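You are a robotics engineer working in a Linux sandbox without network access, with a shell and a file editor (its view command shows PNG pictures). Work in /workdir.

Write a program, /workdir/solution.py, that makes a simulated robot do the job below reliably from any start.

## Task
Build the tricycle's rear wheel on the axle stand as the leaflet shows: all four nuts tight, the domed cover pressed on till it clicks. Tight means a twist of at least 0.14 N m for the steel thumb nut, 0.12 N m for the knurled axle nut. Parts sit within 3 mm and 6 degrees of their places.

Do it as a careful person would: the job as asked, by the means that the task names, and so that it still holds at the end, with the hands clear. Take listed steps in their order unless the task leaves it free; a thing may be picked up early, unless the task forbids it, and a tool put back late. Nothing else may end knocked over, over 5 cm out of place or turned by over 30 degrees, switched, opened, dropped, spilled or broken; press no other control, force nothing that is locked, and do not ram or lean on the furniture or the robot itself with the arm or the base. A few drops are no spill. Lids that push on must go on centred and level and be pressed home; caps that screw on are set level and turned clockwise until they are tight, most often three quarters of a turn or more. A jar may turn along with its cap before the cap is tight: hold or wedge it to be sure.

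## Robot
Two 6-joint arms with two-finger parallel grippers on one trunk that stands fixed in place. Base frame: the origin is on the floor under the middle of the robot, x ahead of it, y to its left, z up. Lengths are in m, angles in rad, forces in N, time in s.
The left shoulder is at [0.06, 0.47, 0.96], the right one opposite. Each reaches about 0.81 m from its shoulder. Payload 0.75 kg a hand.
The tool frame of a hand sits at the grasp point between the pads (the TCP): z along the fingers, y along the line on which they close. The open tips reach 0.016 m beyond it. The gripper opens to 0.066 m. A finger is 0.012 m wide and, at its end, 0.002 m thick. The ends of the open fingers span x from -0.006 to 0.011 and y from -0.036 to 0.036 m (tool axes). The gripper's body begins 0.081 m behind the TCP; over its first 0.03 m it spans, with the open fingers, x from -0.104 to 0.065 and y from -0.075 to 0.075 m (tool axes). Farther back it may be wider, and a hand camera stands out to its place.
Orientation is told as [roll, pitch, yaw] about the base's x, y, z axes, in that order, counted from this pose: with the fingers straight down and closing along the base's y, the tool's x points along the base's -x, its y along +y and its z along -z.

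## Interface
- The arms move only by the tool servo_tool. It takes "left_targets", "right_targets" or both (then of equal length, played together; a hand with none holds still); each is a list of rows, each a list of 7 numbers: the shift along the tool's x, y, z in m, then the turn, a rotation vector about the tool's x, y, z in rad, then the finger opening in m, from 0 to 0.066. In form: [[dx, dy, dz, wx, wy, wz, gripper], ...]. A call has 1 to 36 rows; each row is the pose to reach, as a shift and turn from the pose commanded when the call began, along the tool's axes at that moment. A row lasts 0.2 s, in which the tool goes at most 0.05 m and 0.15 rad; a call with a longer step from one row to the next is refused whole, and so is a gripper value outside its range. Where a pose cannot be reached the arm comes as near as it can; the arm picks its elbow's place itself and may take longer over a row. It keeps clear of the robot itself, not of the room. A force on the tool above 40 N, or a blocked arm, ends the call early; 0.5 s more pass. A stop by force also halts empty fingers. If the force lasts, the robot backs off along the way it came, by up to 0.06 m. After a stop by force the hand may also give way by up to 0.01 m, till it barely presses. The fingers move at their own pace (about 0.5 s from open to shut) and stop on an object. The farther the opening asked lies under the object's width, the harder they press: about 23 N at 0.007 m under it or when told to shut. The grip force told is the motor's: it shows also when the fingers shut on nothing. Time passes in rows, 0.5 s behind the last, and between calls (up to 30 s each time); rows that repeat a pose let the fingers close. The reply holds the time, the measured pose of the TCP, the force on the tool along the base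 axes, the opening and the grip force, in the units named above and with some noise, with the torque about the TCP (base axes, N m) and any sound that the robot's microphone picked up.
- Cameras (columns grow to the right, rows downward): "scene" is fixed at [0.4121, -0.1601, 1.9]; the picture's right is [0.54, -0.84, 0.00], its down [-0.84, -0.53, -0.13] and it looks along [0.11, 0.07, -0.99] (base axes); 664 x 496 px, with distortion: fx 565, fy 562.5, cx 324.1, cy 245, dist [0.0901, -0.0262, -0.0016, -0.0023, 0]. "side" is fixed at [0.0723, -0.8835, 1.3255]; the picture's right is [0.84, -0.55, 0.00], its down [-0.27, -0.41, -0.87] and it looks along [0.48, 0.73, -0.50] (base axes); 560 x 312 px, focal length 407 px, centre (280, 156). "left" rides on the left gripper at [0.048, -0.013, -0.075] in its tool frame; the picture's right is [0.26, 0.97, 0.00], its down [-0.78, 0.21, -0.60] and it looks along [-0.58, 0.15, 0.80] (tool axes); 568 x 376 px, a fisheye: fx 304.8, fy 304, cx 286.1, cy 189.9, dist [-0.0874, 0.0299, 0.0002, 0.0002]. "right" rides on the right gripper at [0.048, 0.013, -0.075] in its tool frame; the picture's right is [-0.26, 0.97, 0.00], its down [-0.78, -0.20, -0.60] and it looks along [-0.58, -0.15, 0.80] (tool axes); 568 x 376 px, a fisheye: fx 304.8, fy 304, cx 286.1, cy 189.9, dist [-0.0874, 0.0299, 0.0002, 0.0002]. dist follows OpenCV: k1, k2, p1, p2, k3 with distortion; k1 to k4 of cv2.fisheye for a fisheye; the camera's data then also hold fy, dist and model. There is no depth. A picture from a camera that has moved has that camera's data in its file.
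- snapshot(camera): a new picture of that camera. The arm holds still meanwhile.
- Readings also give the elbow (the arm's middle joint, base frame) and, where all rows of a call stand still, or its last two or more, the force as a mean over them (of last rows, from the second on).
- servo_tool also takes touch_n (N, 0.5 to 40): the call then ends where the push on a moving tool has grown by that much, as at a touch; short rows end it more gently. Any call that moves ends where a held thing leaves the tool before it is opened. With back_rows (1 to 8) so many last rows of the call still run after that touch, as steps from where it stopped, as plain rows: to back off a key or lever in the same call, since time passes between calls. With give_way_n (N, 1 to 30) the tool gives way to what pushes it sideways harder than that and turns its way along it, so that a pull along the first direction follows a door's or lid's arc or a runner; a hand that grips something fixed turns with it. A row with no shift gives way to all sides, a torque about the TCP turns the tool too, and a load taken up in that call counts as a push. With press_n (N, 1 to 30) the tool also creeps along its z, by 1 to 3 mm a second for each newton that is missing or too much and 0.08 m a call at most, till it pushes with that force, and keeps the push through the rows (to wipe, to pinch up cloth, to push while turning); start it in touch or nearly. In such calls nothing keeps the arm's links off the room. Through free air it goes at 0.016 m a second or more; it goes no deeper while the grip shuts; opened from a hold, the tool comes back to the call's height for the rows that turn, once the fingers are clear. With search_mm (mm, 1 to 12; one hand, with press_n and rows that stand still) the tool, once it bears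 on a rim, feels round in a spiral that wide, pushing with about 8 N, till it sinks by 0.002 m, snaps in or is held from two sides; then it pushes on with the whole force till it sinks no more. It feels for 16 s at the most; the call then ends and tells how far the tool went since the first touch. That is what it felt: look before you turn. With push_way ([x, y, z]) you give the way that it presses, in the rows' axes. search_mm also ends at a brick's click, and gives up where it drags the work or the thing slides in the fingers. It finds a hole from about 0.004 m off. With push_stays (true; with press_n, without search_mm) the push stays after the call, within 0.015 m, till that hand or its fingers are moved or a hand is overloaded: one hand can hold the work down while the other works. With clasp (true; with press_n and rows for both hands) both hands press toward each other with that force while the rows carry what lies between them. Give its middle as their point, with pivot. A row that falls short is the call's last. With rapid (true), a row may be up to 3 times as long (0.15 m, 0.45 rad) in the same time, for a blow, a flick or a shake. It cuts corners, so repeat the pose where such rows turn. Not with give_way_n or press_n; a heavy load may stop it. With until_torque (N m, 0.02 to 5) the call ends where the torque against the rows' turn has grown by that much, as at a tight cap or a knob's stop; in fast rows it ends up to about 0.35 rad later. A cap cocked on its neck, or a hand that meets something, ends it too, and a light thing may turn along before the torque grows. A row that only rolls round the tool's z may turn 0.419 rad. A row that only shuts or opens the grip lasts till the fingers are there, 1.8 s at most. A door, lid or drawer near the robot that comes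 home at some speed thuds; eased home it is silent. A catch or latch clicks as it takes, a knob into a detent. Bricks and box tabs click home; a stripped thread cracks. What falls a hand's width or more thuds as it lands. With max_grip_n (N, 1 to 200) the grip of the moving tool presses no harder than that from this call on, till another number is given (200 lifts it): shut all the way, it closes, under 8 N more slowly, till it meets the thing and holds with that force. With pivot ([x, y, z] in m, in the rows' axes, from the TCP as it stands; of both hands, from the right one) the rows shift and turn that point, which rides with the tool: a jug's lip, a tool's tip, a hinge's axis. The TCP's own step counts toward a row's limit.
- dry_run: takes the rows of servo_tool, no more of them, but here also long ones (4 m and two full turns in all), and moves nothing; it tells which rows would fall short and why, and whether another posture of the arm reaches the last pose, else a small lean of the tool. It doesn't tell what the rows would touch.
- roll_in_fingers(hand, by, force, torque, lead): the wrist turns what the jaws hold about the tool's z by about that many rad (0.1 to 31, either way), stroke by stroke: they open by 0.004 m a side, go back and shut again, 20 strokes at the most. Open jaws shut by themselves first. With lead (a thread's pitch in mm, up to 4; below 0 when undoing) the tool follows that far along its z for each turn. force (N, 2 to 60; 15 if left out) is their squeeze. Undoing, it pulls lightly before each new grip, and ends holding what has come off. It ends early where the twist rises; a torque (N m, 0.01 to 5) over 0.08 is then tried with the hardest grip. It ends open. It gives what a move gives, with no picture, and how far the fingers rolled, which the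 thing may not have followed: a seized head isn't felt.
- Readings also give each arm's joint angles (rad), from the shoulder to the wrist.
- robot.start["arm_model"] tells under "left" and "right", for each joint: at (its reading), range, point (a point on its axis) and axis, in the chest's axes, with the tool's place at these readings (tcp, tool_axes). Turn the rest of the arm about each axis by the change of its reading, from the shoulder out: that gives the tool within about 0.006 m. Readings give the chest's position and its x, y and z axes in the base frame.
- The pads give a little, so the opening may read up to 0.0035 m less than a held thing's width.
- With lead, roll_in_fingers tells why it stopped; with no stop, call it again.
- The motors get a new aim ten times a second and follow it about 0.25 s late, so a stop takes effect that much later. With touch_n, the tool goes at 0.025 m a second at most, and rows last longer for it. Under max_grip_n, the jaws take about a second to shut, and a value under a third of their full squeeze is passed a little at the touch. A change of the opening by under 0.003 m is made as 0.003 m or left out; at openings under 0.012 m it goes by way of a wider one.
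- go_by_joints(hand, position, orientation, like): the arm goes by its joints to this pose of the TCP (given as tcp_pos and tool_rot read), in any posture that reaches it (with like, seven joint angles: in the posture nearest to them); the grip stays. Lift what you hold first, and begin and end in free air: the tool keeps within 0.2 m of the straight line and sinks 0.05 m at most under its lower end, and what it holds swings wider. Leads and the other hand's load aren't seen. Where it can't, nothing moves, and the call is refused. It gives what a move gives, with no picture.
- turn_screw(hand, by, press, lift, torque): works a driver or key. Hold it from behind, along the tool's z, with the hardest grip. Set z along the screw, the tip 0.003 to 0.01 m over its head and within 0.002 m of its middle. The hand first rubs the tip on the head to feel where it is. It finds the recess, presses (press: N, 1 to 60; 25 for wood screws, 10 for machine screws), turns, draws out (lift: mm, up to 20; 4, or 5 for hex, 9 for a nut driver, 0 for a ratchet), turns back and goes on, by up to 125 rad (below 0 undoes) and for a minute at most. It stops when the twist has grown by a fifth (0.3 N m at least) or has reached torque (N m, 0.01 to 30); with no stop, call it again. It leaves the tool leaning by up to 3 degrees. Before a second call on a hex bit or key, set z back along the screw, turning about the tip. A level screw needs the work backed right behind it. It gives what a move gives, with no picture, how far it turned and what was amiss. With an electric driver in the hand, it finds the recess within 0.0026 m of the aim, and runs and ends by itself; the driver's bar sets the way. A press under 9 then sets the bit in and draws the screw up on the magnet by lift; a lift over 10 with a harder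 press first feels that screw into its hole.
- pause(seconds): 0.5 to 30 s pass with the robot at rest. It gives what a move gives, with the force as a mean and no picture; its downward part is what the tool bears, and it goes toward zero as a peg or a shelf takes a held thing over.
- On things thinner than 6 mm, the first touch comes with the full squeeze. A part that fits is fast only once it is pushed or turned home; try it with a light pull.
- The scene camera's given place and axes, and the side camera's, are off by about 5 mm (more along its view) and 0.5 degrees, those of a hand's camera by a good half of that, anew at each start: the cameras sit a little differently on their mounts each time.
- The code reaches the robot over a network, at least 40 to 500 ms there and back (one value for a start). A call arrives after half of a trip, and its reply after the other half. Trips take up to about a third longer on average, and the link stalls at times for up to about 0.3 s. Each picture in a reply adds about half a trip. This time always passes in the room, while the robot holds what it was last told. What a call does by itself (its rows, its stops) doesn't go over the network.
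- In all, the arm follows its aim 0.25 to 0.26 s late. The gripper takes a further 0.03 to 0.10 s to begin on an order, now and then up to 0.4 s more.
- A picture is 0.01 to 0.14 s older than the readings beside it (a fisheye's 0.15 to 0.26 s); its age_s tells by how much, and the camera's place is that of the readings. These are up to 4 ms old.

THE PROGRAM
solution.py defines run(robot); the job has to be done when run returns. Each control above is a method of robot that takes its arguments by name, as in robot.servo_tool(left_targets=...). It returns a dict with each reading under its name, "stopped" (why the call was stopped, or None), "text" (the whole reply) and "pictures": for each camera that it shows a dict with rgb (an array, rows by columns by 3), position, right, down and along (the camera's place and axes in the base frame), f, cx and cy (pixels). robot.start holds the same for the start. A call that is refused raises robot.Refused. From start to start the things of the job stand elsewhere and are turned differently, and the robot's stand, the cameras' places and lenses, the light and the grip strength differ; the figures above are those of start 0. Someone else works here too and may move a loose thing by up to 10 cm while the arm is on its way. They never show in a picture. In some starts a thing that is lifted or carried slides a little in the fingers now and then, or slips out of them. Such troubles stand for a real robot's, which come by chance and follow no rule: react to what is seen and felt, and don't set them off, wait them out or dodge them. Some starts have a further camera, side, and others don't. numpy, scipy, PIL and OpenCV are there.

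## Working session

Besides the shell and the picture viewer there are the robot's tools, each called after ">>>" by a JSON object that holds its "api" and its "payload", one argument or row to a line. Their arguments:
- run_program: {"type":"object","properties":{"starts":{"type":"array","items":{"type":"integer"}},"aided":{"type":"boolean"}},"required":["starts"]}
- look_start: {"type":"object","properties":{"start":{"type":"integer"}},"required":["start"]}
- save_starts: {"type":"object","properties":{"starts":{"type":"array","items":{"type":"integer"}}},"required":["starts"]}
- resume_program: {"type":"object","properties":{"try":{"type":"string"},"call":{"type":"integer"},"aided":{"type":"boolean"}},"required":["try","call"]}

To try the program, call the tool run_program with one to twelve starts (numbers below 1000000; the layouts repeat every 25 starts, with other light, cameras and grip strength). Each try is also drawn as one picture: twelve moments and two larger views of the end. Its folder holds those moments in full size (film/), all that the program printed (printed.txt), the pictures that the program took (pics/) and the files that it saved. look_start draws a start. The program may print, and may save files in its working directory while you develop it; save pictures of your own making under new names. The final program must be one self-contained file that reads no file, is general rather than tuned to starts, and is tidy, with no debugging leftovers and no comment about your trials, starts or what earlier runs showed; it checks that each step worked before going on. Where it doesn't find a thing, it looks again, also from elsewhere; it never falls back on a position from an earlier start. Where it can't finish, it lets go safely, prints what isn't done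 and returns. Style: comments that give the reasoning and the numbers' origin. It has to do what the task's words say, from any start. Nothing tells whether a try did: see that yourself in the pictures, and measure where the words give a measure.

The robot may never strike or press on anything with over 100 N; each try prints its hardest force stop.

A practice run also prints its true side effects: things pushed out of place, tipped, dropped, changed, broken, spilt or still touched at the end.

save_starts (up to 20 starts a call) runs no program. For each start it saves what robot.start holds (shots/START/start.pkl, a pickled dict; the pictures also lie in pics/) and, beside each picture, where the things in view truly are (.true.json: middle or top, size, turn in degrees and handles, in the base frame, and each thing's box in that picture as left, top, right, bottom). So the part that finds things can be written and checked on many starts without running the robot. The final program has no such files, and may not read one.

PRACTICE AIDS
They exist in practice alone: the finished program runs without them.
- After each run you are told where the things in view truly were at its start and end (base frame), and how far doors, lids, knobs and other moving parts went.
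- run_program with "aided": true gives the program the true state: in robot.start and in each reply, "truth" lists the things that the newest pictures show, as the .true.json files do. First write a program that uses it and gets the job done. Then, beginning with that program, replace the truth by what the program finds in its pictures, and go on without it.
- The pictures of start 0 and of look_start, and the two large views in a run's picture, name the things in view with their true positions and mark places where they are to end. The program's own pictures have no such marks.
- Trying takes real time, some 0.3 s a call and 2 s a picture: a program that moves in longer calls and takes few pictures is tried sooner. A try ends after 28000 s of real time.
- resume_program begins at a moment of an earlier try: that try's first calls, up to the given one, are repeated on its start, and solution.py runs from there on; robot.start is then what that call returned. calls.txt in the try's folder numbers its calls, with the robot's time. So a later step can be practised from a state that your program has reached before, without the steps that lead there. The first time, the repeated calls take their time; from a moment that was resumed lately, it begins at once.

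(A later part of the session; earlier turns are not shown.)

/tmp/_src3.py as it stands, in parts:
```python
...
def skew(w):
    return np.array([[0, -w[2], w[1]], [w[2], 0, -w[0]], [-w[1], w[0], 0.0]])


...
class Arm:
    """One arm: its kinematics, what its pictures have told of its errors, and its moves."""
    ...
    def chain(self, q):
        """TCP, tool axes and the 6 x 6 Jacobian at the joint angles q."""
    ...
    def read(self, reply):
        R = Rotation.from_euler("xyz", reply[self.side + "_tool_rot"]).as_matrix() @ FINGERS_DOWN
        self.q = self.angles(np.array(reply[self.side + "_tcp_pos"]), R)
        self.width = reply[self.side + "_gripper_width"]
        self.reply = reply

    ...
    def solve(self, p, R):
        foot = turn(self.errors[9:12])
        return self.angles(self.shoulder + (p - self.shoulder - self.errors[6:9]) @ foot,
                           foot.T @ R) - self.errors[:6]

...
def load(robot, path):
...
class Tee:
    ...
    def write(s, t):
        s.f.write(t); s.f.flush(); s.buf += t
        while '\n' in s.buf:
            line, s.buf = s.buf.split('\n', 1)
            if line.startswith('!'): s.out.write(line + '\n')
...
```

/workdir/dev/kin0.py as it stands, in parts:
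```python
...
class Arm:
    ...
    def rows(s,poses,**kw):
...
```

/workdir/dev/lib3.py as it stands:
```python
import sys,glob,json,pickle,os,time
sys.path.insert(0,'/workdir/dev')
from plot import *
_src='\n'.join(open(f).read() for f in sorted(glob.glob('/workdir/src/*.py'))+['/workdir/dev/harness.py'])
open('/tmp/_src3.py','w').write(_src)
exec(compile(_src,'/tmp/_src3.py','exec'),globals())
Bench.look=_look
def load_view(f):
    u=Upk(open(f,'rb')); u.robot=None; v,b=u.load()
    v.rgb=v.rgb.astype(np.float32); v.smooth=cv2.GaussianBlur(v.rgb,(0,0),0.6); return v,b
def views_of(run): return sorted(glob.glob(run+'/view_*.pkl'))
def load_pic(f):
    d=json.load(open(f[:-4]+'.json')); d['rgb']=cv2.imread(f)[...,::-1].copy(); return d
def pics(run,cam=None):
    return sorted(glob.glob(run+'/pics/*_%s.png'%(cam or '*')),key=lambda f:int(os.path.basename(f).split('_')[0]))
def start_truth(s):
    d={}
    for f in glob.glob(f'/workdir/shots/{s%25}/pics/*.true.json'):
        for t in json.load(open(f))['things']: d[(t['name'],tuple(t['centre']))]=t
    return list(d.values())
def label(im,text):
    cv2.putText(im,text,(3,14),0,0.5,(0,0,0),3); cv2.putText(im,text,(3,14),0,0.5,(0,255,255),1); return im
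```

View /workdir/tmp/p.png

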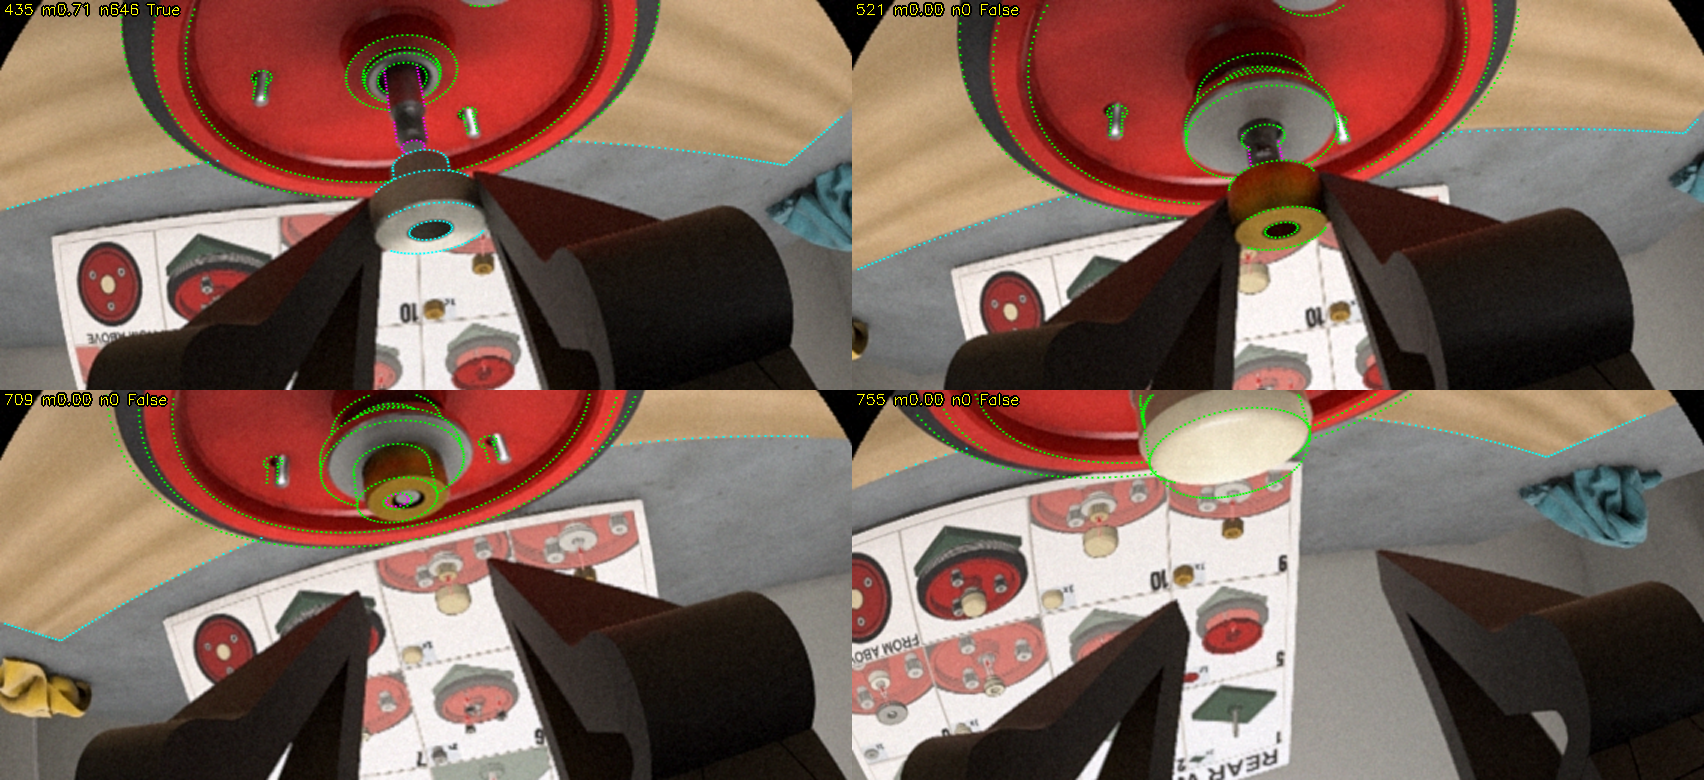

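```bash
cd /workdir; cat > tmp/j5.py <<'EOF'
import pickle,numpy as np
np.set_printoptions(precision=1,suppress=True,linewidth=220)
H=pickle.load(open('tmp/hist.pkl','rb'))
D=[d for h in H.values() for d in h]
u,f,h=D[0]['links']
for j in range(6):
    R=[]
    for d in D:
        A=np.vstack([d['a0'],d['A']])[:,j]
        if len(A)<3 or abs(A[-1]-A[-2])>1e-4 or len(A)==19: continue
        # monotone tail
        dif=np.diff(A); nz=dif[abs(dif)>2e-4]
        if not len(nz): continue
        s=np.sign(nz[-1]); k=len(nz)
        while k>0 and np.sign(nz[k-1])==s: k-=1
        tail=abs(nz[k:].sum())
        if tail<(0.025,0.045,0.03,0.02,0.02,0.02)[j]: continue
        q=d['q']; fa=f*np.sin(q[1]+q[2]); re=u*np.sin(q[1])+fa
        # gravity on the wrist: hand's lever
        hx=np.sin(q[1]+q[2])*np.sin(q[3])*np.sin(q[4]); hp=np.sin(q[1]+q[2])*np.cos(q[4])+np.cos(q[1]+q[2])*np.cos(q[3])*np.sin(q[4]) 
        R.append((s,re,fa,hx,hp,(A[-1]-q[j])*1e3,d['run'].endswith('start0'),d['side']=='right'))
    R=np.array(R)
    for s in (-1,1):
        r=R[R[:,0]==s]
        cols={0:[1],1:[1,4],2:[2,4],3:[3],4:[4],5:[]}[j]
        X=np.c_[np.ones(len(r)),r[:,cols]]; y=r[:,5]; w=np.ones(len(r))
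        for _ in range(10):
            c=np.linalg.lstsq(X*w[:,None],y*w,rcond=None)[0]; e=y-X@c; w=1/np.sqrt(1+(e/4)**2)
        print(j,s,'n',len(r),'median %.1f'%np.median(y),'coef',c,'std %.1f (raw %.1f)'%(e.std(),y.std()),'start0 %.1f others %.1f'%(np.median(e[r[:,6]==1]),np.median(e[r[:,6]==0])), 'range',X.min(0)[1:]*10,X.max(0)[1:]*10)
EOF
python3 tmp/j5.py
```

```text
0 -1 n 53 median -5.7 coef [ 14.4 -39.1] std 2.0 (raw 2.9) start0 -0.4 others 1.3 range [4.2] [5.8]
0 1 n 45 median 4.8 coef [ 11.6 -12.8] std 2.6 (raw 2.7) start0 0.0 others -0.1 range [4.2] [6.]
1 -1 n 47 median -25.9 coef [-10.4 -26.8 -13.8] std 5.5 (raw 8.4) start0 0.2 others 0.7 range [ 4.2 -2.1] [5.8 6.7]
1 1 n 77 median -1.2 coef [ 33.4 -64.3   1.7] std 5.8 (raw 6.6) start0 -0.9 others 2.3 range [ 4.2 -1.5] [6.  6.7]
2 -1 n 62 median 3.3 coef [-106.9  373.8    2.7] std 8.8 (raw 9.2) start0 1.0 others -1.7 range [ 2.5 -1.6] [3.  6.5]
2 1 n 45 median 9.6 coef [-10.7  61.4  11.5] std 11.2 (raw 12.7) start0 0.6 others -0.4 range [ 2.1 -2.1] [3.  6.7]
3 -1 n 69 median -18.2 coef [-7.3 35.5] std 9.5 (raw 12.5) start0 -0.0 others 1.8 range [-6.1] [3.4]
3 1 n 53 median -2.7 coef [-6.8 10. ] std 9.7 (raw 10.1) start0 0.5 others 12.1 range [-5.9] [3.8]
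4 -1 n 68 median -9.1 coef [ -3.8 -15.4] std 7.3 (raw 8.8) start0 -0.0 others 0.0 range [-2.1] [6.7]
4 1 n 79 median -5.6 coef [-3.8 -7.3] std 7.7 (raw 8.0) start0 0.0 others 0.2 range [-2.1] [6.7]
5 -1 n 69 median -3.9 coef [-4.] std 7.6 (raw 7.6) start0 -1.9 others 1.7 range [] []
5 1 n 79 median 8.2 coef [7.8] std 9.0 (raw 9.0) start0 2.7 others -4.1 range [] []
```

```bash
cd /workdir; cat > tmp/j6.py <<'EOF'
import sys; sys.path.insert(0,'dev')
from lib3 import *
H=pickle.load(open('tmp/hist.pkl','rb'))
class R0: start=pickle.load(open('runs/011_start0/start.pkl','rb'))
arms={s:Arm(R0,s) for s in('left','right')}
u,f,h=arms['left'].links
groups={}; rows=[]
for run,hh in H.items():
    g=run if int(run[5:8])<11 else 'runs/011_start0'
    st=pickle.load(open(g+'/start.pkl','rb'))
    for d in hh:
        arm=arms[d['side']]; p0=np.array(st[d['side']+'_tcp_pos'])
        p,R,J=arm.chain(d['A'][-1]); JG=np.linalg.solve(J,np.block([[np.eye(3),-skew(p-p0)],[np.zeros((3,3)),np.eye(3)]]))
        gi=groups.setdefault((g,d['side']),(len(groups),st[d['side']+'_tool_rot']))[0]
        for j in range(6):
            A=np.vstack([d['a0'],d['A']])[:,j]
            if len(A)<3 or abs(A[-1]-A[-2])>1e-4 or len(A)==19: continue
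            dif=np.diff(A); nz=dif[abs(dif)>2e-4]
            if not len(nz): continue
            s=np.sign(nz[-1]); k=len(nz)
            while k>0 and np.sign(nz[k-1])==s: k-=1
            if abs(nz[k:].sum())<(0.025,0.045,0.03,0.02,0.02,0.02)[j]: continue
            q=d['q']; fa=f*np.sin(q[1]+q[2]); re=u*np.sin(q[1])+fa
            hx=np.sin(q[1]+q[2])*np.sin(q[3])*np.sin(q[4]); hp=np.sin(q[1]+q[2])*np.cos(q[4])+np.cos(q[1]+q[2])*np.cos(q[3])*np.sin(q[4])
            feat={0:[1,0,0],1:[1,re-0.5,hp],2:[1,fa-0.28,hp],3:[1,hx,0],4:[1,hp,0],5:[1,0,0]}[j]
            rows.append((gi,j,int(s>0),feat,JG[j],(A[-1]-q[j])*1e3))
n=len(groups); N=36+6*n
X=np.zeros((len(rows),N)); y=np.array([r[5] for r in rows])
for i,(gi,j,s,feat,JG,_) in enumerate(rows):
    X[i,6*j+3*s:6*j+3*s+3]=feat; X[i,36+6*gi:42+6*gi]=-JG
prior=np.r_[np.ones(36)/100,np.tile([1/8]*3+[1/20]*3,n)]*3
w=np.ones(len(y))
for _ in range(10):
    c=np.linalg.lstsq(np.vstack([X*w[:,None],np.diag(prior)]),np.r_[y*w,np.zeros(N)],rcond=None)[0]; e=y-X@c; w=1/np.sqrt(1+(e/4)**2)
js=np.array([r[1] for r in rows])
for j in range(6): print(j,c[6*j:6*j+6],'std %.1f mad %.1f'%(e[js==j].std(),1.48*np.median(abs(e[js==j]))))
for (g,s),(gi,rot) in groups.items(): print(g,s,sum(r[0]==gi for r in rows),c[36+6*gi:42+6*gi],'start rot',np.array(rot)*1e3)
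EOF
python3 tmp/j6.py
```

```text
0 [-5.6 -0.  -0.   5.5 -0.   0. ] std 2.0 mad 1.6
1 [-31.7  -5.8 -16.7  -6.  -23.   -4.1] std 5.1 mad 3.0
2 [-17.7  92.   -0.9  -1.8  -2.6  -3.1] std 8.4 mad 4.3
3 [-0.5 17.   0.   3.4  8.3  0. ] std 4.8 mad 2.6
4 [ 0.6 -9.6  0.   2.6 -3.   0. ] std 5.9 mad 4.1
5 [-5.1  0.  -0.   4.8  0.   0. ] std 5.4 mad 3.8
runs/007_start0 left 10 [ 1.9 -2.1  7.5 -8.2 -9.7  0.4] start rot [12. 15. -3.]
runs/007_start0 right 17 [-0.2  0.9  7.1 17.  -6.1  0.6] start rot [-19.  10.   2.]
runs/007_start1 left 11 [ -0.   -0.1   6.7 -10.8  -9.3  -3.9] start rot [18. 14. -3.]
runs/007_start1 right 16 [  0.4  -0.1   6.2  16.4 -13.7  -0.6] start rot [-18.  16.   5.]
runs/007_start10 left 11 [  0.8  -1.9   7.9 -16.2  -9.3   2.5] start rot [17. 14. -6.]
runs/007_start10 right 18 [  0.3   0.1   7.6  11.  -14.1   5.9] start rot [-12.  17.   3.]
runs/007_start13 left 12 [  0.5  -1.2   9.2 -18.6 -12.3   1.1] start rot [19. 14. -2.]
runs/007_start13 right 18 [ -0.1   0.6   7.5  12.4 -11.3   0.4] start rot [-14.  16.   5.]
runs/007_start2 left 11 [  0.4  -0.1   5.9 -13.1 -10.    0.1] start rot [16. 12. -2.]
runs/007_start2 right 17 [  1.3   1.    9.1  19.3 -12.   -3.9] start rot [-20.  14.   5.]
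runs/007_start22 left 12 [ -0.1  -0.2   6.7 -17.   -8.2   0.3] start rot [21. 12. -3.]
runs/007_start22 right 15 [ 0.7  1.3  7.3 15.6 -2.9 -0.6] start rot [-16.  12.   4.]
runs/009_start0 left 31 [  1.3  -1.    5.9  -7.9 -10.   -1.9] start rot [12. 15. -3.]
runs/009_start0 right 89 [ 0.4  0.   8.3 17.8 -8.5  0.3] start rot [-19.  10.   2.]
runs/011_start0 left 64 [  1.2  -0.6   6.5 -10.5 -11.9   0.3] start rot [12. 15. -3.]
runs/011_start0 right 394 [-0.3  0.8  8.7 18.4 -7.2 -0.4] start rot [-19.  10.   2.]
```

```bash
cd /workdir; python3 - <<'EOF'
s=open('tmp/j6.py').read()
s=s.replace("feat={0:[1,0,0],1:[1,re-0.5,hp],2:[1,fa-0.28,hp],3:[1,hx,0],4:[1,hp,0],5:[1,0,0]}[j]",
 "dz=arm.chain(q)[2][2,j]; lever=-dz; feat={0:[1,0,0],1:[1,lever-0.5,0],2:[1,lever-0.3,0],3:[1,lever,0],4:[1,lever,0],5:[1,0,0]}[j]")
s=s.replace("rows.append((gi,j,int(s>0),feat,JG[j],(A[-1]-q[j])*1e3))","rows.append((gi,j,int(s>0),feat,JG[j],(A[-1]-q[j]-JG[j,3:]@np.array(st[d['side']+'_tool_rot']))*1e3))")
s=s.replace("[1/8]*3+[1/20]*3","[1/8]*3+[1]*3")
open('tmp/j7.py','w').write(s)
EOF
python3 tmp/j7.py
```

```text
0 [-7.   0.   0.   4.6  0.  -0. ] std 2.3 mad 2.2
1 [-35.2 -38.2   0.   -7.8 -13.9  -0. ] std 5.3 mad 2.8
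2 [-19.2   2.8  -0.   -2.3 -28.9   0. ] std 8.5 mad 4.6
3 [ -0.4 -95.3  -0.    2.7 -43.3  -0. ] std 4.9 mad 2.2
4 [ -1.7 -32.2  -0.    2.4 -14.3   0. ] std 5.8 mad 4.4
5 [-4.2  0.  -0.   3.7 -0.   0. ] std 5.5 mad 3.8
runs/007_start0 left 10 [ 2.2 -2.7  8.8  0.1  0.  -0.2] start rot [12. 15. -3.]
runs/007_start0 right 17 [ 0.2  0.8  8.2  0.  -0.   0. ] start rot [-19.  10.   2.]
runs/007_start1 left 11 [ 0.8 -0.8  8.3  0.3  0.  -0.4] start rot [18. 14. -3.]
runs/007_start1 right 16 [ 1.2 -0.6  7.1 -0.1 -0.1  0.3] start rot [-18.  16.   5.]
runs/007_start10 left 11 [ 1.2 -2.1  9.4 -0.1  0.  -0.2] start rot [17. 14. -6.]
runs/007_start10 right 18 [ 1.3 -1.1  8.1  0.  -0.1  0.6] start rot [-12.  17.   3.]
runs/007_start13 left 12 [ 0.4 -1.6  9.9 -0.3  0.1 -0.1] start rot [19. 14. -2.]
runs/007_start13 right 18 [ 1.  -0.1  8.4 -0.1  0.1  0.5] start rot [-14.  16.   5.]
runs/007_start2 left 11 [ 0.2 -0.5  7.3  0.1 -0.2 -0.2] start rot [16. 12. -2.]
runs/007_start2 right 17 [ 1.5  0.8  9.9  0.1 -0.2 -0.1] start rot [-20.  14.   5.]
runs/007_start22 left 12 [ 0.4 -0.4  7.8  0.2 -0.1 -0.4] start rot [21. 12. -3.]
runs/007_start22 right 15 [ 1.9  1.   8.2 -0.   0.1  0.1] start rot [-16.  12.   4.]
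runs/009_start0 left 31 [ 1.8 -1.8  7.3 -0.1  0.3 -0.4] start rot [12. 15. -3.]
runs/009_start0 right 89 [ 0.9 -0.3  8.8  0.3  0.   0.5] start rot [-19.  10.   2.]
runs/011_start0 left 64 [ 1.5 -0.8  7.4  0.   0.3 -0.6] start rot [12. 15. -3.]
runs/011_start0 right 394 [0.2 0.5 9.1 0.  0.5 0.4] start rot [-19.  10.   2.]
```

```bash
cd /workdir; for r in 017 020 021; do echo "--- $r"; sed -n '/^def go/,$p' runs/${r}_start0/solution.py; done; grep -v "hold:\|est-truth" runs/017_start0/out.txt | tail -16 | cut -c1-170; grep -v "hold:\|est-truth" runs/020_start0/out.txt | grep "\[[0-9]*\] " | cut -c1-170;  grep -v "hold:\|est-truth" runs/021_start0/out.txt | grep "\[[0-9]*\] " | cut -c1-170
```

```text
--- 017
def go(robot):
    b = load(robot, '/workdir/runs/014_start0/state_sd_done.pkl')
    arm = b.right
    seats = b.over_axle('tyre', 42.5 * MM)
    rise = 6 * MM
    over = AXLE_TOP - 42.5 * MM + 14 * MM
    b.take('tyre', seats, over)
    save(b, 'tyre_held')
    ease, seat = b.best_seat(arm.held, seats, over)
    print('ease', ease); assert ease > 0
    b.line_up(seat, rise, over)
    for h in [0 * MM, -2 * MM]:
        lag = b.sink(seat, h, 0.004)
    b.check_hold(arm, b.look(arm)); tru(b, 'held')
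    b.let_go(seat, 0.07)
    seat.p[2] -= 5.6 * MM
    b.look(arm)
    snap(b, 'end')
    save(b, 'tyre_done')
--- 020
def go(robot):
    b = load(robot, '/workdir/runs/017_start0/state_tyre_done.pkl')
    arm = b.right
    print('spin', azimuth_of(b.wheel.R[:, 0]) / DEG)
    b.look_at(arm, b.axle + UP * 0.05, 0.17)
    print('spin', azimuth_of(b.wheel.R[:, 0]) / DEG, (b.wheel.p - b.axle) / MM)
    H = 48.3 * MM
    def seats(): return b.over_axle('drilled disc', H, azimuth_of(b.wheel.R[:, 0]) + np.array([0, 120, 240]) * DEG)
    rise = 19.4 * MM
    over = AXLE_TOP - H + 14 * MM
    b.take('drilled disc', seats(), over)
    save(b, 'dd_held')
    ease, seat = b.best_seat(arm.held, seats(), over)
    print('ease', ease); assert ease > 0
    b.line_up(seat, rise, over)
    print('spin', azimuth_of(b.wheel.R[:, 0]) / DEG, azimuth_of(seat.R[:, 0]) / DEG)
    for h in [10 * MM, -3 * MM]:
        lag = b.sink(seat, h, 0.004)
        for k in range(3):
            if lag > 4.5 * MM:
                lag = b.wiggle(seat, 1.5 * MM, 6 * MM)
    b.check_hold(arm, b.look(arm)); tru(b, 'held')
    b.let_go(seat, 0.07)
    b.look(arm)
    snap(b, 'end')
    save(b, 'dd_done')
--- 021
def go(robot):
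    b = load(robot, '/workdir/runs/020_start0/state_dd_done.pkl')
    arm = b.right
    b.wheel.shape = Shape(); b.built = []
    for k, h in (('collar', 24.3), ('studded disc', 36.3), ('tyre', 39.4), ('drilled disc', 50.2)):
        b.enter(Body(k, b.wheel.p + UP * h * MM, b.wheel.R))
    def seats(i): return [Body('thumb nut', b.wheel.p + b.wheel.R @ np.r_[STUDS[i], 53] * MM, turn(UP * s)) for s in SPINS]
    i = min(range(3), key=lambda i: norm(seats(i)[0].p - arm.shoulder))
    for k in range(3): print(np.array(b.sweep(seats(k)[0])) / DEG)
    rise = 11 * MM
    b.take('thumb nut', seats(i), rise + 20 * MM)
    save(b, 'tn_held')
    ease, seat = b.best_seat(arm.held, seats(i), rise + 20 * MM)
    print('ease', ease); assert ease > 0
    b.line_up(seat, rise, rise + 20 * MM)
    b.check_hold(arm, b.look(arm)); nut_truth(b, seat)
    for h in [4 * MM, 0]:
        lag = b.sink(seat, h, 0.004)
        b.check_hold(arm, b.look(arm)); nut_truth(b, seat)
        if lag > 3.5 * MM:
            lag = b.wiggle(seat, 1.5 * MM, 6 * MM)
            b.check_hold(arm, b.look(arm)); nut_truth(b, seat)
    b.seat = seat
    save(b, 'tn_on')
  width 19.2 of 19.3 23.2 [ 0.1 -0.2 -0. ]
pick tyre moved [ 0.8 -0.5 -1.9] match 0.84 tilt 0.5
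  at [-0.   0.5 -1.7] [ 0.2 -0.1  0.1]
  width 18.0 of 19.3 22.9 [0.5 0.7 0.3]
== state tyre_held at call 163, t=294, cpu=2
ease 0.7655434901056147
  [167] lined [-0.9 -0.6 12.5] tilt [-0.2  0.4 -0.1] F [ 1.2 -0.  -0.6] T [-20.2   6.6   2. ] w 17.8
  [170] lined [-2.5 -0.7  3.2] tilt [0.3 0.4 0.2] F [9.5 4.1 0.1] T [-6.9 -5.  -8. ] w 17.8
  [171] sink 0 [-0.9 -1.1  1.3] tilt [-0.  0. -0.] F [-5.  -2.7  0. ] T [-20.4  11.4   1. ] w 17.8
  [172] sink -2 [-0.8 -0.7 -0.8] tilt [-0.  -0.1  0.1] F [-5.5 -2.6  0.1] T [-18.7   3.1   1. ] w 17.8
  truth held studded disc [ 0.   1.  52.3] yaw 131.0 tilt 0 [36.3 68.3]
  truth held tyre [-1.   0.  53.3] yaw 109.0 tilt 0 [42.3 65.3]
  truth end studded disc [ 0.   1.  52.3] yaw 131.0 tilt 0 [36.3 68.3]
  truth end tyre [ 0.   0.  50.3] yaw 109.0 tilt 0 [39.3 61.3]
== state tyre_done at call 177, t=311, cpu=3
end: calls 177 t=311 cpu=3
  [195] lined [-0.4 -1.2 25. ] tilt [-0.1  0.2  0.1] F [ 1.5 -0.5 -0.1] T [-6.6 13.8  1. ] w 31.2
  [198] lined [-1.2 -4.1 20.1] tilt [-0.   0.2  0.1] F [ 4.8  1.  -3. ] T [ 2.8 -3.  -1. ] w 31.2
  [199] sink 10 [ 2.7 -2.5 19.7] tilt [-0.5 -0.7 -0.1] F [-7.2 -1.1  4.2] T [ 2.3 12.8  2. ] w 31.0
  [200] wiggle [-0.5  0.1 11.9] tilt [-0.2  0.4 -0.1] F [-1.6 -0.4 -1.8] T [ -0.6 -10.3  -3. ] w 31.0
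  [201] sink -3 [1.3 0.5 1.6] tilt [-0.1 -0.1 -0. ] F [-3.5  0.   2.3] T [ 4.1 17.6 -3. ] w 31.0
  [202] wiggle [1.5 0.2 1.5] tilt [-0.  -0.1 -0.3] F [-3.8 -0.3  1.3] T [ 4.8 -1.8  1. ] w 31.0
  [203] wiggle [0.7 0.  1.5] tilt [-0.2 -0.1 -0.1] F [-4.4 -0.2  1.4] T [ 4.9 -9.1  9. ] w 31.0
  [204] wiggle [ 1.8 -0.1  1.4] tilt [-0.2  0.  -0.1] F [-5.8 -0.3  1.1] T [ 11.3 -12.    2. ] w 31.0
  [224] lined [-0.6 -0.1 16.8] tilt [-0.4  0.2  0.2] F [-3.1 -0.4  0.1] T [ 5.9  8.1 -4. ] w 18.7
  [227] lined [ 0.8 -0.5 14.6] tilt [-0.3 -0.2  0.1] F [-1.8 -0.2  1.1] T [-0.9  0.5  3. ] w 18.7
  [229] sink 4 [0.8 0.5 8.4] tilt [ 0.1 -0.  -0.2] F [-7.  -1.7  5.9] T [-4.8 11.9  2. ] w 18.7
  [231] wiggle [0.1 0.2 4.9] tilt [0.3 0.1 0. ] F [-3.4 -0.1  1.8] T [0.2 4.5 4. ] w 18.7
  [233] sink 0 [ 0.  -0.3  4.7] tilt [-0.1  0.1  0. ] F [-8.9 -1.1 10.5] T [-4.8 20.   3. ] w 18.7
  [235] wiggle [ 0.7 -3.1  4.5] tilt [ 0.3 -0.2 -0.2] F [-9.2 -1.5  4.7] T [1.4 0.4 7. ] w 18.7
```

```bash
cd /workdir && ls && wc -l src/*.py dev/*.py && cat src/a_math.py src/b_fit.py
```

```text
build.sh
dev
exp
last.sh
old
pics
runs
shots
solution.py
src
start0
tmp
    73 src/a_math.py
   304 src/b_fit.py
    79 src/c_shapes.py
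   256 src/d_arm.py
   165 src/e_find.py
   300 src/f_bench.py
   266 src/g_handle.py
    84 src/h_job.py
    66 dev/ba.py
   177 dev/harness.py
    76 dev/kin0.py
    23 dev/lib.py
    29 dev/lib2.py
    22 dev/lib3.py
    22 dev/plot.py
    28 dev/replay.py
    39 dev/shapes_p.py
    38 dev/x2.py
    44 dev/x3.py
  2091 total
import copy
import itertools

import cv2
import numpy as np
from scipy.ndimage import distance_transform_edt
from scipy.spatial.transform import Rotation

MM = 1e-3
DEG = np.pi / 180
UP = np.array([0.0, 0.0, 1.0])
FINGERS_DOWN = np.diag([-1.0, 1.0, -1.0])   # tool axes at roll = pitch = yaw = 0


# ----------------------------------------------------------------- small maths

def norm(v):
    return float(np.linalg.norm(v))


def unit(v):
    return v / (np.linalg.norm(v, axis=-1, keepdims=True) + 1e-12)


def cross(a, b):
    return a[..., [1, 2, 0]] * b[..., [2, 0, 1]] - a[..., [2, 0, 1]] * b[..., [1, 2, 0]]


def skew(w):
    return np.array([[0, -w[2], w[1]], [w[2], 0, -w[0]], [-w[1], w[0], 0.0]])


def turn(w):
    """Rotation matrix of a rotation vector."""
    angle, K = norm(w), skew(w)
    if angle < 1e-9:
        return np.eye(3) + K
    return np.eye(3) + np.sin(angle) / angle * K + (1 - np.cos(angle)) / angle ** 2 * K @ K


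def rotvec(R):
    return Rotation.from_matrix(R).as_rotvec()


def swing(a, b):
    """Smallest rotation that takes direction a to direction b."""
    axis = cross(a, b)
    if norm(axis) < 1e-9:
        axis = 1e-9 * cross(a, np.array([0.6, 0.8, 0.0]))
    return turn(axis / norm(axis) * np.arctan2(norm(axis), a @ b))


def wrap(angle, period=2 * np.pi):
    return (angle + period / 2) % period - period / 2


def heading(azimuth):
    return np.array([np.cos(azimuth), np.sin(azimuth), 0.0])


def azimuth_of(v):
    return float(np.arctan2(v[1], v[0]))


def bearing(R):
    """The azimuth that a hand faces."""
    return azimuth_of(cross(R[:, 1], UP))


def leaning(azimuth, lean):
    """Tool axes with the fingers leant from straight down towards `azimuth`; they close level."""
    return turn(UP * azimuth) @ turn(np.array([0, -lean, 0.0])) @ FINGERS_DOWN


# ------------------------------------------------------- pictures and edge fits

class View:
    """One picture with its lens and the present estimate of the camera's pose."""

    def __init__(self, picture, cast=1.0):
        self.rgb = (np.asarray(picture["rgb"]) / cast).astype(np.float32)
        self.smooth = cv2.GaussianBlur(self.rgb, (0, 0), 0.6)
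        self.height, self.width = self.rgb.shape[:2]
        self.focal = np.array([picture["f"], picture.get("fy", picture["f"])], float)
        self.centre = np.array([picture["cx"], picture["cy"]], float) - 0.5
        self.dist = np.array(picture.get("dist", np.zeros(5)), float)
        self.fisheye = picture.get("model") == "fisheye"
        axes = np.array([picture["right"], picture["down"], picture["along"]], float).T
        self.R = Rotation.from_matrix(axes).as_matrix()
        self.p = np.array(picture["position"], float)
        self.hidden = np.zeros((self.height, self.width), bool)   # pixels that show the robot
        if self.fisheye:
            # The lens's image circle ends near the corners; beyond it all is black.
            v, u = np.mgrid[:self.height, :self.width]
            self.hidden = np.hypot(u - self.centre[0], v - self.centre[1]) > 0.98 * self.focal[0]
        self.prior = self.field = None

    def edges(self):
        if self.field is None:
            self.field = edge_map(self, 1.0)
        return self.field

    def project(self, X):
        x, y, z = np.moveaxis((X - self.p) @ self.R, -1, 0)
        k = self.dist
        if self.fisheye:
            r = np.hypot(x, y) + 1e-12
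            a = np.arctan2(r, z)
            s = a * a
            gain = a * (1 + s * (k[0] + s * (k[1] + s * (k[2] + s * k[3])))) / r
            return np.stack([x * gain, y * gain], -1) * self.focal + self.centre
        z = np.maximum(z, 1e-3)
        x, y = x / z, y / z
        s = np.minimum(x * x + y * y, 1.5)
        gain = 1 + s * (k[0] + s * (k[1] + s * k[4]))
        return np.stack([x * gain + 2 * k[2] * x * y + k[3] * (s + 2 * x * x),
                         y * gain + k[2] * (s + 2 * y * y) + 2 * k[3] * x * y], -1) * self.focal + self.centre

    def rays(self, uv):
        """Unit directions, in the world, of the pixels uv."""
        K = np.array([[self.focal[0], 0, self.centre[0]], [0, self.focal[1], self.centre[1]], [0, 0, 1]])
        undistort = cv2.fisheye.undistortPoints if self.fisheye else cv2.undistortPoints
        xy = undistort(np.asarray(uv, float).reshape(-1, 1, 2), K, self.dist).reshape(-1, 2)
        return unit(np.c_[xy, np.ones(len(xy))]) @ self.R.T

    def on_plane(self, uv, z):
        d = self.rays(uv)
        return self.p + d * ((z - self.p[2]) / d[:, 2])[:, None]

    def shows(self, uv, border=3):
        u, v = np.rint(uv[..., 0]).astype(int), np.rint(uv[..., 1]).astype(int)
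        inside = (u >= border) & (u < self.width - border) & (v >= border) & (v < self.height - border)
        return inside & ~self.hidden[np.clip(v, 0, self.height - 1), np.clip(u, 0, self.width - 1)]

    def sample(self, uv, image=None):
        image = self.smooth if image is None else image
        flat = uv.reshape(-1, 2).astype(np.float32)
        grid = np.resize(flat, (len(flat) // 1024 + 1, 1024, 2))
        out = cv2.remap(image, grid, None, cv2.INTER_LINEAR, borderMode=cv2.BORDER_REPLICATE)
        return out.reshape((-1,) + image.shape[2:])[:len(flat)].reshape(uv.shape[:-1] + image.shape[2:])


def colour_cast(picture):
    """The tint that a camera gives to grey. The table is the bluest of the large, lit surfaces."""
    rgb = cv2.resize(np.asarray(picture["rgb"]), (64, 48), interpolation=cv2.INTER_AREA).reshape(-1, 3) + 1.0
    rgb = rgb[(rgb.min(1) > 60) & (rgb.max(1) < 235)]
    warmth = rgb[:, 0] / rgb[:, 2]
    low, high = np.percentile(warmth, (8, 25))
    grey = np.median(rgb[(warmth >= low) & (warmth <= high)], 0)
    return grey / grey.mean()


class Shape:
    """A part's form in its own frame (mm in, m stored): solids that hide, and edges that show.

    tubes: (x, y, inner radius, outer radius, bottom, top); boxes: (low corner, high corner);
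    rings: (x, y, radius, height), round edges; walls: (x, y, radius, bottom, top), cylinders whose
    two outlines show; lines: (from, to), straight edges; bends: (radius of the fillet's middle,
    its height, fillet radius, +1 above or -1 below), rounded outer shoulders.
    """

    def __init__(self, tubes=(), boxes=(), rings=(), walls=(), lines=(), bends=()):
        self.tubes = np.array(tubes, float).reshape(-1, 6) * MM
        self.boxes = np.array(boxes, float).reshape(-1, 2, 3) * MM
        self.rings = np.array(rings, float).reshape(-1, 4) * MM
        self.walls = np.array(walls, float).reshape(-1, 5) * MM
        self.lines = np.array(lines, float).reshape(-1, 2, 3) * MM
        self.bends = np.array(bends, float).reshape(-1, 4) * MM

    def add(self, other, place):
        """Take in another round part's shape, standing upright at `place`."""
        x, y, z = place
        for name, shift in (("tubes", (x, y, 0, 0, z, z)), ("rings", (x, y, 0, z)), ("walls", (x, y, 0, z, z)),
                            ("bends", (0, z, 0, 0))):
            setattr(self, name, np.vstack([getattr(self, name), getattr(other, name) + shift]))

    def outline(self, eye, step):
        """Edge points seen from `eye`, `step` radians apart: places, tangents, the edge's number."""
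        points, tangents = [], []

        def straight(a, b):
            n = int(np.clip(norm(b - a) / (step * norm((a + b) / 2 - eye)), 2, 120))
            points.append(a + np.outer((np.arange(n) + 0.5) / n, b - a))
            tangents.append(np.tile(unit(b - a), (n, 1)))

        def spokes(centre, r):
            n = int(np.clip(2 * np.pi * r / (step * norm(centre - eye)), 10, 200))
            a = np.arange(n) * 2 * np.pi / n
            return np.c_[np.cos(a), np.sin(a), 0 * a]

        for x, y, r, z in self.rings:
            out = spokes(np.array([x, y, z]), r)
            points.append((x, y, z) + r * out)
            tangents.append(cross(UP, out))
        for x, y, r, z0, z1 in self.walls:
            to_eye = eye[:2] - (x, y)
            half = np.arccos(min(r / (norm(to_eye) + 1e-9), 1.0))
            for side in (1, -1):
                foot = np.array([x, y, 0]) + r * heading(azimuth_of(to_eye) + side * half)
                straight(*(foot + UP * z for z in (z0, z1)[::side]))
        for a, b in self.lines:
            straight(a, b)
        for r, z, fillet, side in self.bends:
            out = spokes(UP * z, r + fillet)
            sight = eye - (r * out + UP * z)
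            facing = unit(np.outer((sight * out).sum(1), -UP) + sight[:, 2:] * out) * np.sign(sight[:, 2:])
            keep = facing[:, 2] * side >= 0     # where the fillet's surface turns away from the eye
            points.append((r * out + UP * z + fillet * facing)[keep])
            tangents.append(cross(facing, unit(sight))[keep])
        number = np.concatenate([np.full(len(p), i) for i, p in enumerate(points)])
        return np.vstack(points), np.vstack(tangents), number

    def blocks(self, X, eye, slack=0.15 * MM):
        """Which sight lines from the points X to `eye` pass through a solid."""
        d = eye - X
        d[np.abs(d) < 1e-9] = 1e-9
        hit = np.zeros(len(X), bool)
        if len(self.tubes):
            x, y, inner, outer, z0, z1 = (c[:, None] for c in self.tubes.T)
            ox, oy = X[:, 0] - x, X[:, 1] - y
            a, b, c = d[:, 0] ** 2 + d[:, 1] ** 2, ox * d[:, 0] + oy * d[:, 1], ox * ox + oy * oy
            root = np.sqrt(np.maximum(b * b - a * (c - (outer - slack) ** 2), 0))
            ta, tb = (z0 + slack - X[:, 2]) / d[:, 2], (z1 - slack - X[:, 2]) / d[:, 2]
            t0 = np.maximum(np.maximum(np.minimum(ta, tb), (-b - root) / a), 0)
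            t1 = np.minimum(np.minimum(np.maximum(ta, tb), (-b + root) / a), 1)
            widest = np.maximum(a * t0 * t0 + 2 * b * t0 + c, a * t1 * t1 + 2 * b * t1 + c)
            hit |= ((t1 > t0) & (widest > (inner + slack) ** 2)).any(0)
        for low, high in self.boxes:
            ta, tb = (low + slack - X) / d, (high - slack - X) / d
            hit |= np.minimum(np.maximum(ta, tb).min(1), 1) > np.maximum(np.minimum(ta, tb).max(1), 0)
        return hit

    def distance(self, X):
        """From the points X to the nearest solid; 0 inside."""
        gaps = [np.linalg.norm(np.maximum(np.maximum(low - X, X - high), 0), axis=1) for low, high in self.boxes]
        for x, y, inner, outer, z0, z1 in self.tubes:
            r = np.hypot(X[:, 0] - x, X[:, 1] - y)
            gaps.append(np.hypot(r - np.clip(r, inner, outer), X[:, 2] - np.clip(X[:, 2], z0, z1)))
        return np.min(gaps, 0)


class Body:
    """A shape at a pose. `prior` (set by `expect`) frees it in a fit."""

    def __init__(self, kind, p, R=None):
        self.kind, self.shape = kind, SHAPES.get(kind) or Shape()
        self.p = np.array(p, float)
        self.R = np.eye(3) if R is None else np.array(R)
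        self.prior, self.resting, self.merit = None, False, 0.0

    def copy(self):
        return copy.copy(self)

    @property
    def middle(self):
        return self.p + self.axis * HEIGHT[self.kind] / 2

    @property
    def axis(self):
        return self.R[:, 2]

    @property
    def tilt(self):
        return float(np.arccos(np.clip(self.R[2, 2], -1, 1)))


def expect(thing, shift, tilt, spin=None, axes=np.eye(3)):
    """Free a body or view in the next fit, with these deviations about its present pose."""
    sigma = np.r_[np.broadcast_to(shift, 3), tilt, tilt, tilt if spin is None else spin]
    frame = np.kron(np.eye(2), axes)
    thing.prior = (thing.p.copy(), thing.R.copy(), frame @ np.diag(sigma ** -2.0) @ frame.T)
    return thing


def visible_edges(view, body, others=(), spacing=3.0):
    """The body's edge points that the view shows: own-frame places, pixels, pixel normals, numbers."""
    local, tangent, number = body.shape.outline((view.p - body.p) @ body.R, spacing / view.focal[0])
    X = body.p + local @ body.R.T
    uv = view.project(X)
    keep = np.flatnonzero(view.shows(uv) & ((X - view.p) @ view.R[:, 2] > 0.01))
    for other in [body] + [o for o in others if o is not body]:
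        keep = keep[~other.shape.blocks((X[keep] - other.p) @ other.R, (view.p - other.p) @ other.R)]
    along = unit(view.project(X[keep] + 1e-4 * tangent[keep] @ body.R.T) - uv[keep])
    return local[keep], uv[keep], along[:, ::-1] * (1, -1), number[keep]


def find_edges(view, uv, normal, reach):
    """Along each normal, the offset (px) of the best colour edge within `reach`, and its strength."""
    s = np.arange(-reach - 1.5, reach + 1.51, 0.5)
    line = uv[:, None] + s[None, :, None] * normal[:, None]
    along = (normal[:, ::-1] * (1, -1))[:, None]
    colour = sum(view.sample(line + k * along) for k in (-1.2, 0, 1.2)) / 3
    step = np.linalg.norm(colour[:, 4:] - colour[:, :-4], axis=2) / 2
    # Dark parts have weak edges in absolute terms, so steps count relative to the brightness.
    step /= np.sqrt(colour[:, 2:-2].mean(2) / 100 + 0.25)
    s, middle = s[3:-3], step[:, 1:-1]
    peak = (middle >= step[:, :-2]) & (middle > step[:, 2:]) & view.shows(line[:, 3:-3], 1)
    merit = np.where(peak, middle / (middle + EDGE_STEP), 0) * np.exp(-0.5 * (s / (0.8 * reach)) ** 2)
    i, row = merit.argmax(1), np.arange(len(uv))
    a, b, c = step[row, i], step[row, i + 1], step[row, i + 2]
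    offset = s[i] + 0.25 * np.clip((a - c) / np.minimum(a - 2 * b + c, -1e-6), -1, 1)
    return offset, np.where(merit[row, i] > 0, b * b / (b * b + EDGE_STEP ** 2), 0)


EDGE_STEP = 7.0     # colour change per pixel that counts as half an edge; grain gives about 2
EDGE_SIGMA = 0.8    # px; neighbours err together, so more than the scatter of about 0.3 px


def fit(views, bodies, reaches=(5, 3, 2, 1.5), hiders=()):
    """Move the freed views and bodies until the bodies' edges lie on those of the pictures.

    Each gets `match` (share of the visible outline that lies on an edge), `all_round` (the same
    for the edges of the worst direction) and `seen` (how many points that is of). Each freed thing
    gets `cov`, its 6 x 6 covariance (shift, turn).
    """
    free = [t for t in list(views) + list(bodies) if t.prior is not None]
    slot = {id(t): slice(6 * i, 6 * i + 6) for i, t in enumerate(free)}
    for reach in reaches:
        groups = []
        for view in views:
            for body in bodies:
                local, uv, normal, _ = visible_edges(view, body, list(bodies) + list(hiders))
                if len(uv):
                    offset, strength = find_edges(view, uv, normal, reach)
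                    groups.append((view, body, local, uv + normal * offset[:, None], normal, strength))
        for _ in range(3):
            H, g = np.zeros((6 * len(free),) * 2), np.zeros(6 * len(free))
            for t in free:
                p, R, information = t.prior
                H[slot[id(t)], slot[id(t)]] = information
                g[slot[id(t)]] = information @ np.r_[p - t.p, rotvec(R @ t.R.T)]
            for t in list(views) + list(bodies):
                t.tally = np.zeros((2, 2, 2))
            for view, body, local, target, normal, strength in groups:
                X = body.p + local @ body.R.T
                uv = view.project(X + 1e-5 * np.vstack([np.zeros(3), np.eye(3)])[:, None])
                miss = ((target - uv[0]) * normal).sum(1)
                grad = ((uv[1:] - uv[0]) * normal).sum(2).T / 1e-5
                J = np.zeros((len(X), len(g)))
                for t, sign in ((body, 1), (view, -1)):
                    if t.prior is not None:
                        J[:, slot[id(t)]] = sign * np.c_[grad, cross(X - t.p, grad)]
                    t.tally += [normal.T * (strength / (1 + (miss / 0.9) ** 4)) @ normal, normal.T @ normal]
                weight = strength / (1 + (miss / (0.3 * reach)) ** 2) ** 2 / EDGE_SIGMA ** 2
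                H += J.T @ (J * weight[:, None])
                g += J.T @ (weight * miss)
            if not free:
                break
            change = np.linalg.solve(H, g)
            for t in free:
                t.p = t.p + change[slot[id(t)]][:3]
                t.R = turn(change[slot[id(t)]][3:]) @ t.R
    for t in list(views) + list(bodies):
        found, drawn = t.tally
        t.seen = round(np.trace(drawn))
        t.match = np.trace(found) / max(t.seen, 1)
        t.all_round = np.linalg.eigvals(np.linalg.solve(drawn + np.eye(2), found)).real.min()
    covariance = np.linalg.inv(H)
    for t in free:
        t.cov, t.prior = covariance[slot[id(t)], slot[id(t)]], None


def edge_map(view, blur):
    """Per pixel, how much of an edge is there and which way it runs (as a doubled angle)."""
    gx, gy = (cv2.Sobel(view.smooth, cv2.CV_32F, *order, scale=1 / 8) for order in ((1, 0), (0, 1)))
    xx, yy, xy = (gx * gx).sum(2), (gy * gy).sum(2), (gx * gy).sum(2)
    total = xx + yy + EDGE_STEP ** 2 * (view.smooth.mean(2) / 100 + 0.25)
    field = np.dstack([xx - yy, 2 * xy]) / total[..., None]
    field[view.hidden] = 0
    return cv2.GaussianBlur(field, (0, 0), blur)


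def edge_agreement(view, field, uv, normal):
    """For each of many guesses (first axis of uv): how well the edges there run as the model's."""
    doubled = np.stack([normal[..., 0] ** 2 - normal[..., 1] ** 2, 2 * normal[..., 0] * normal[..., 1]], -1)
    return ((view.sample(uv, field) * doubled).sum(-1) * view.shows(uv, 1)).mean(-1)
```

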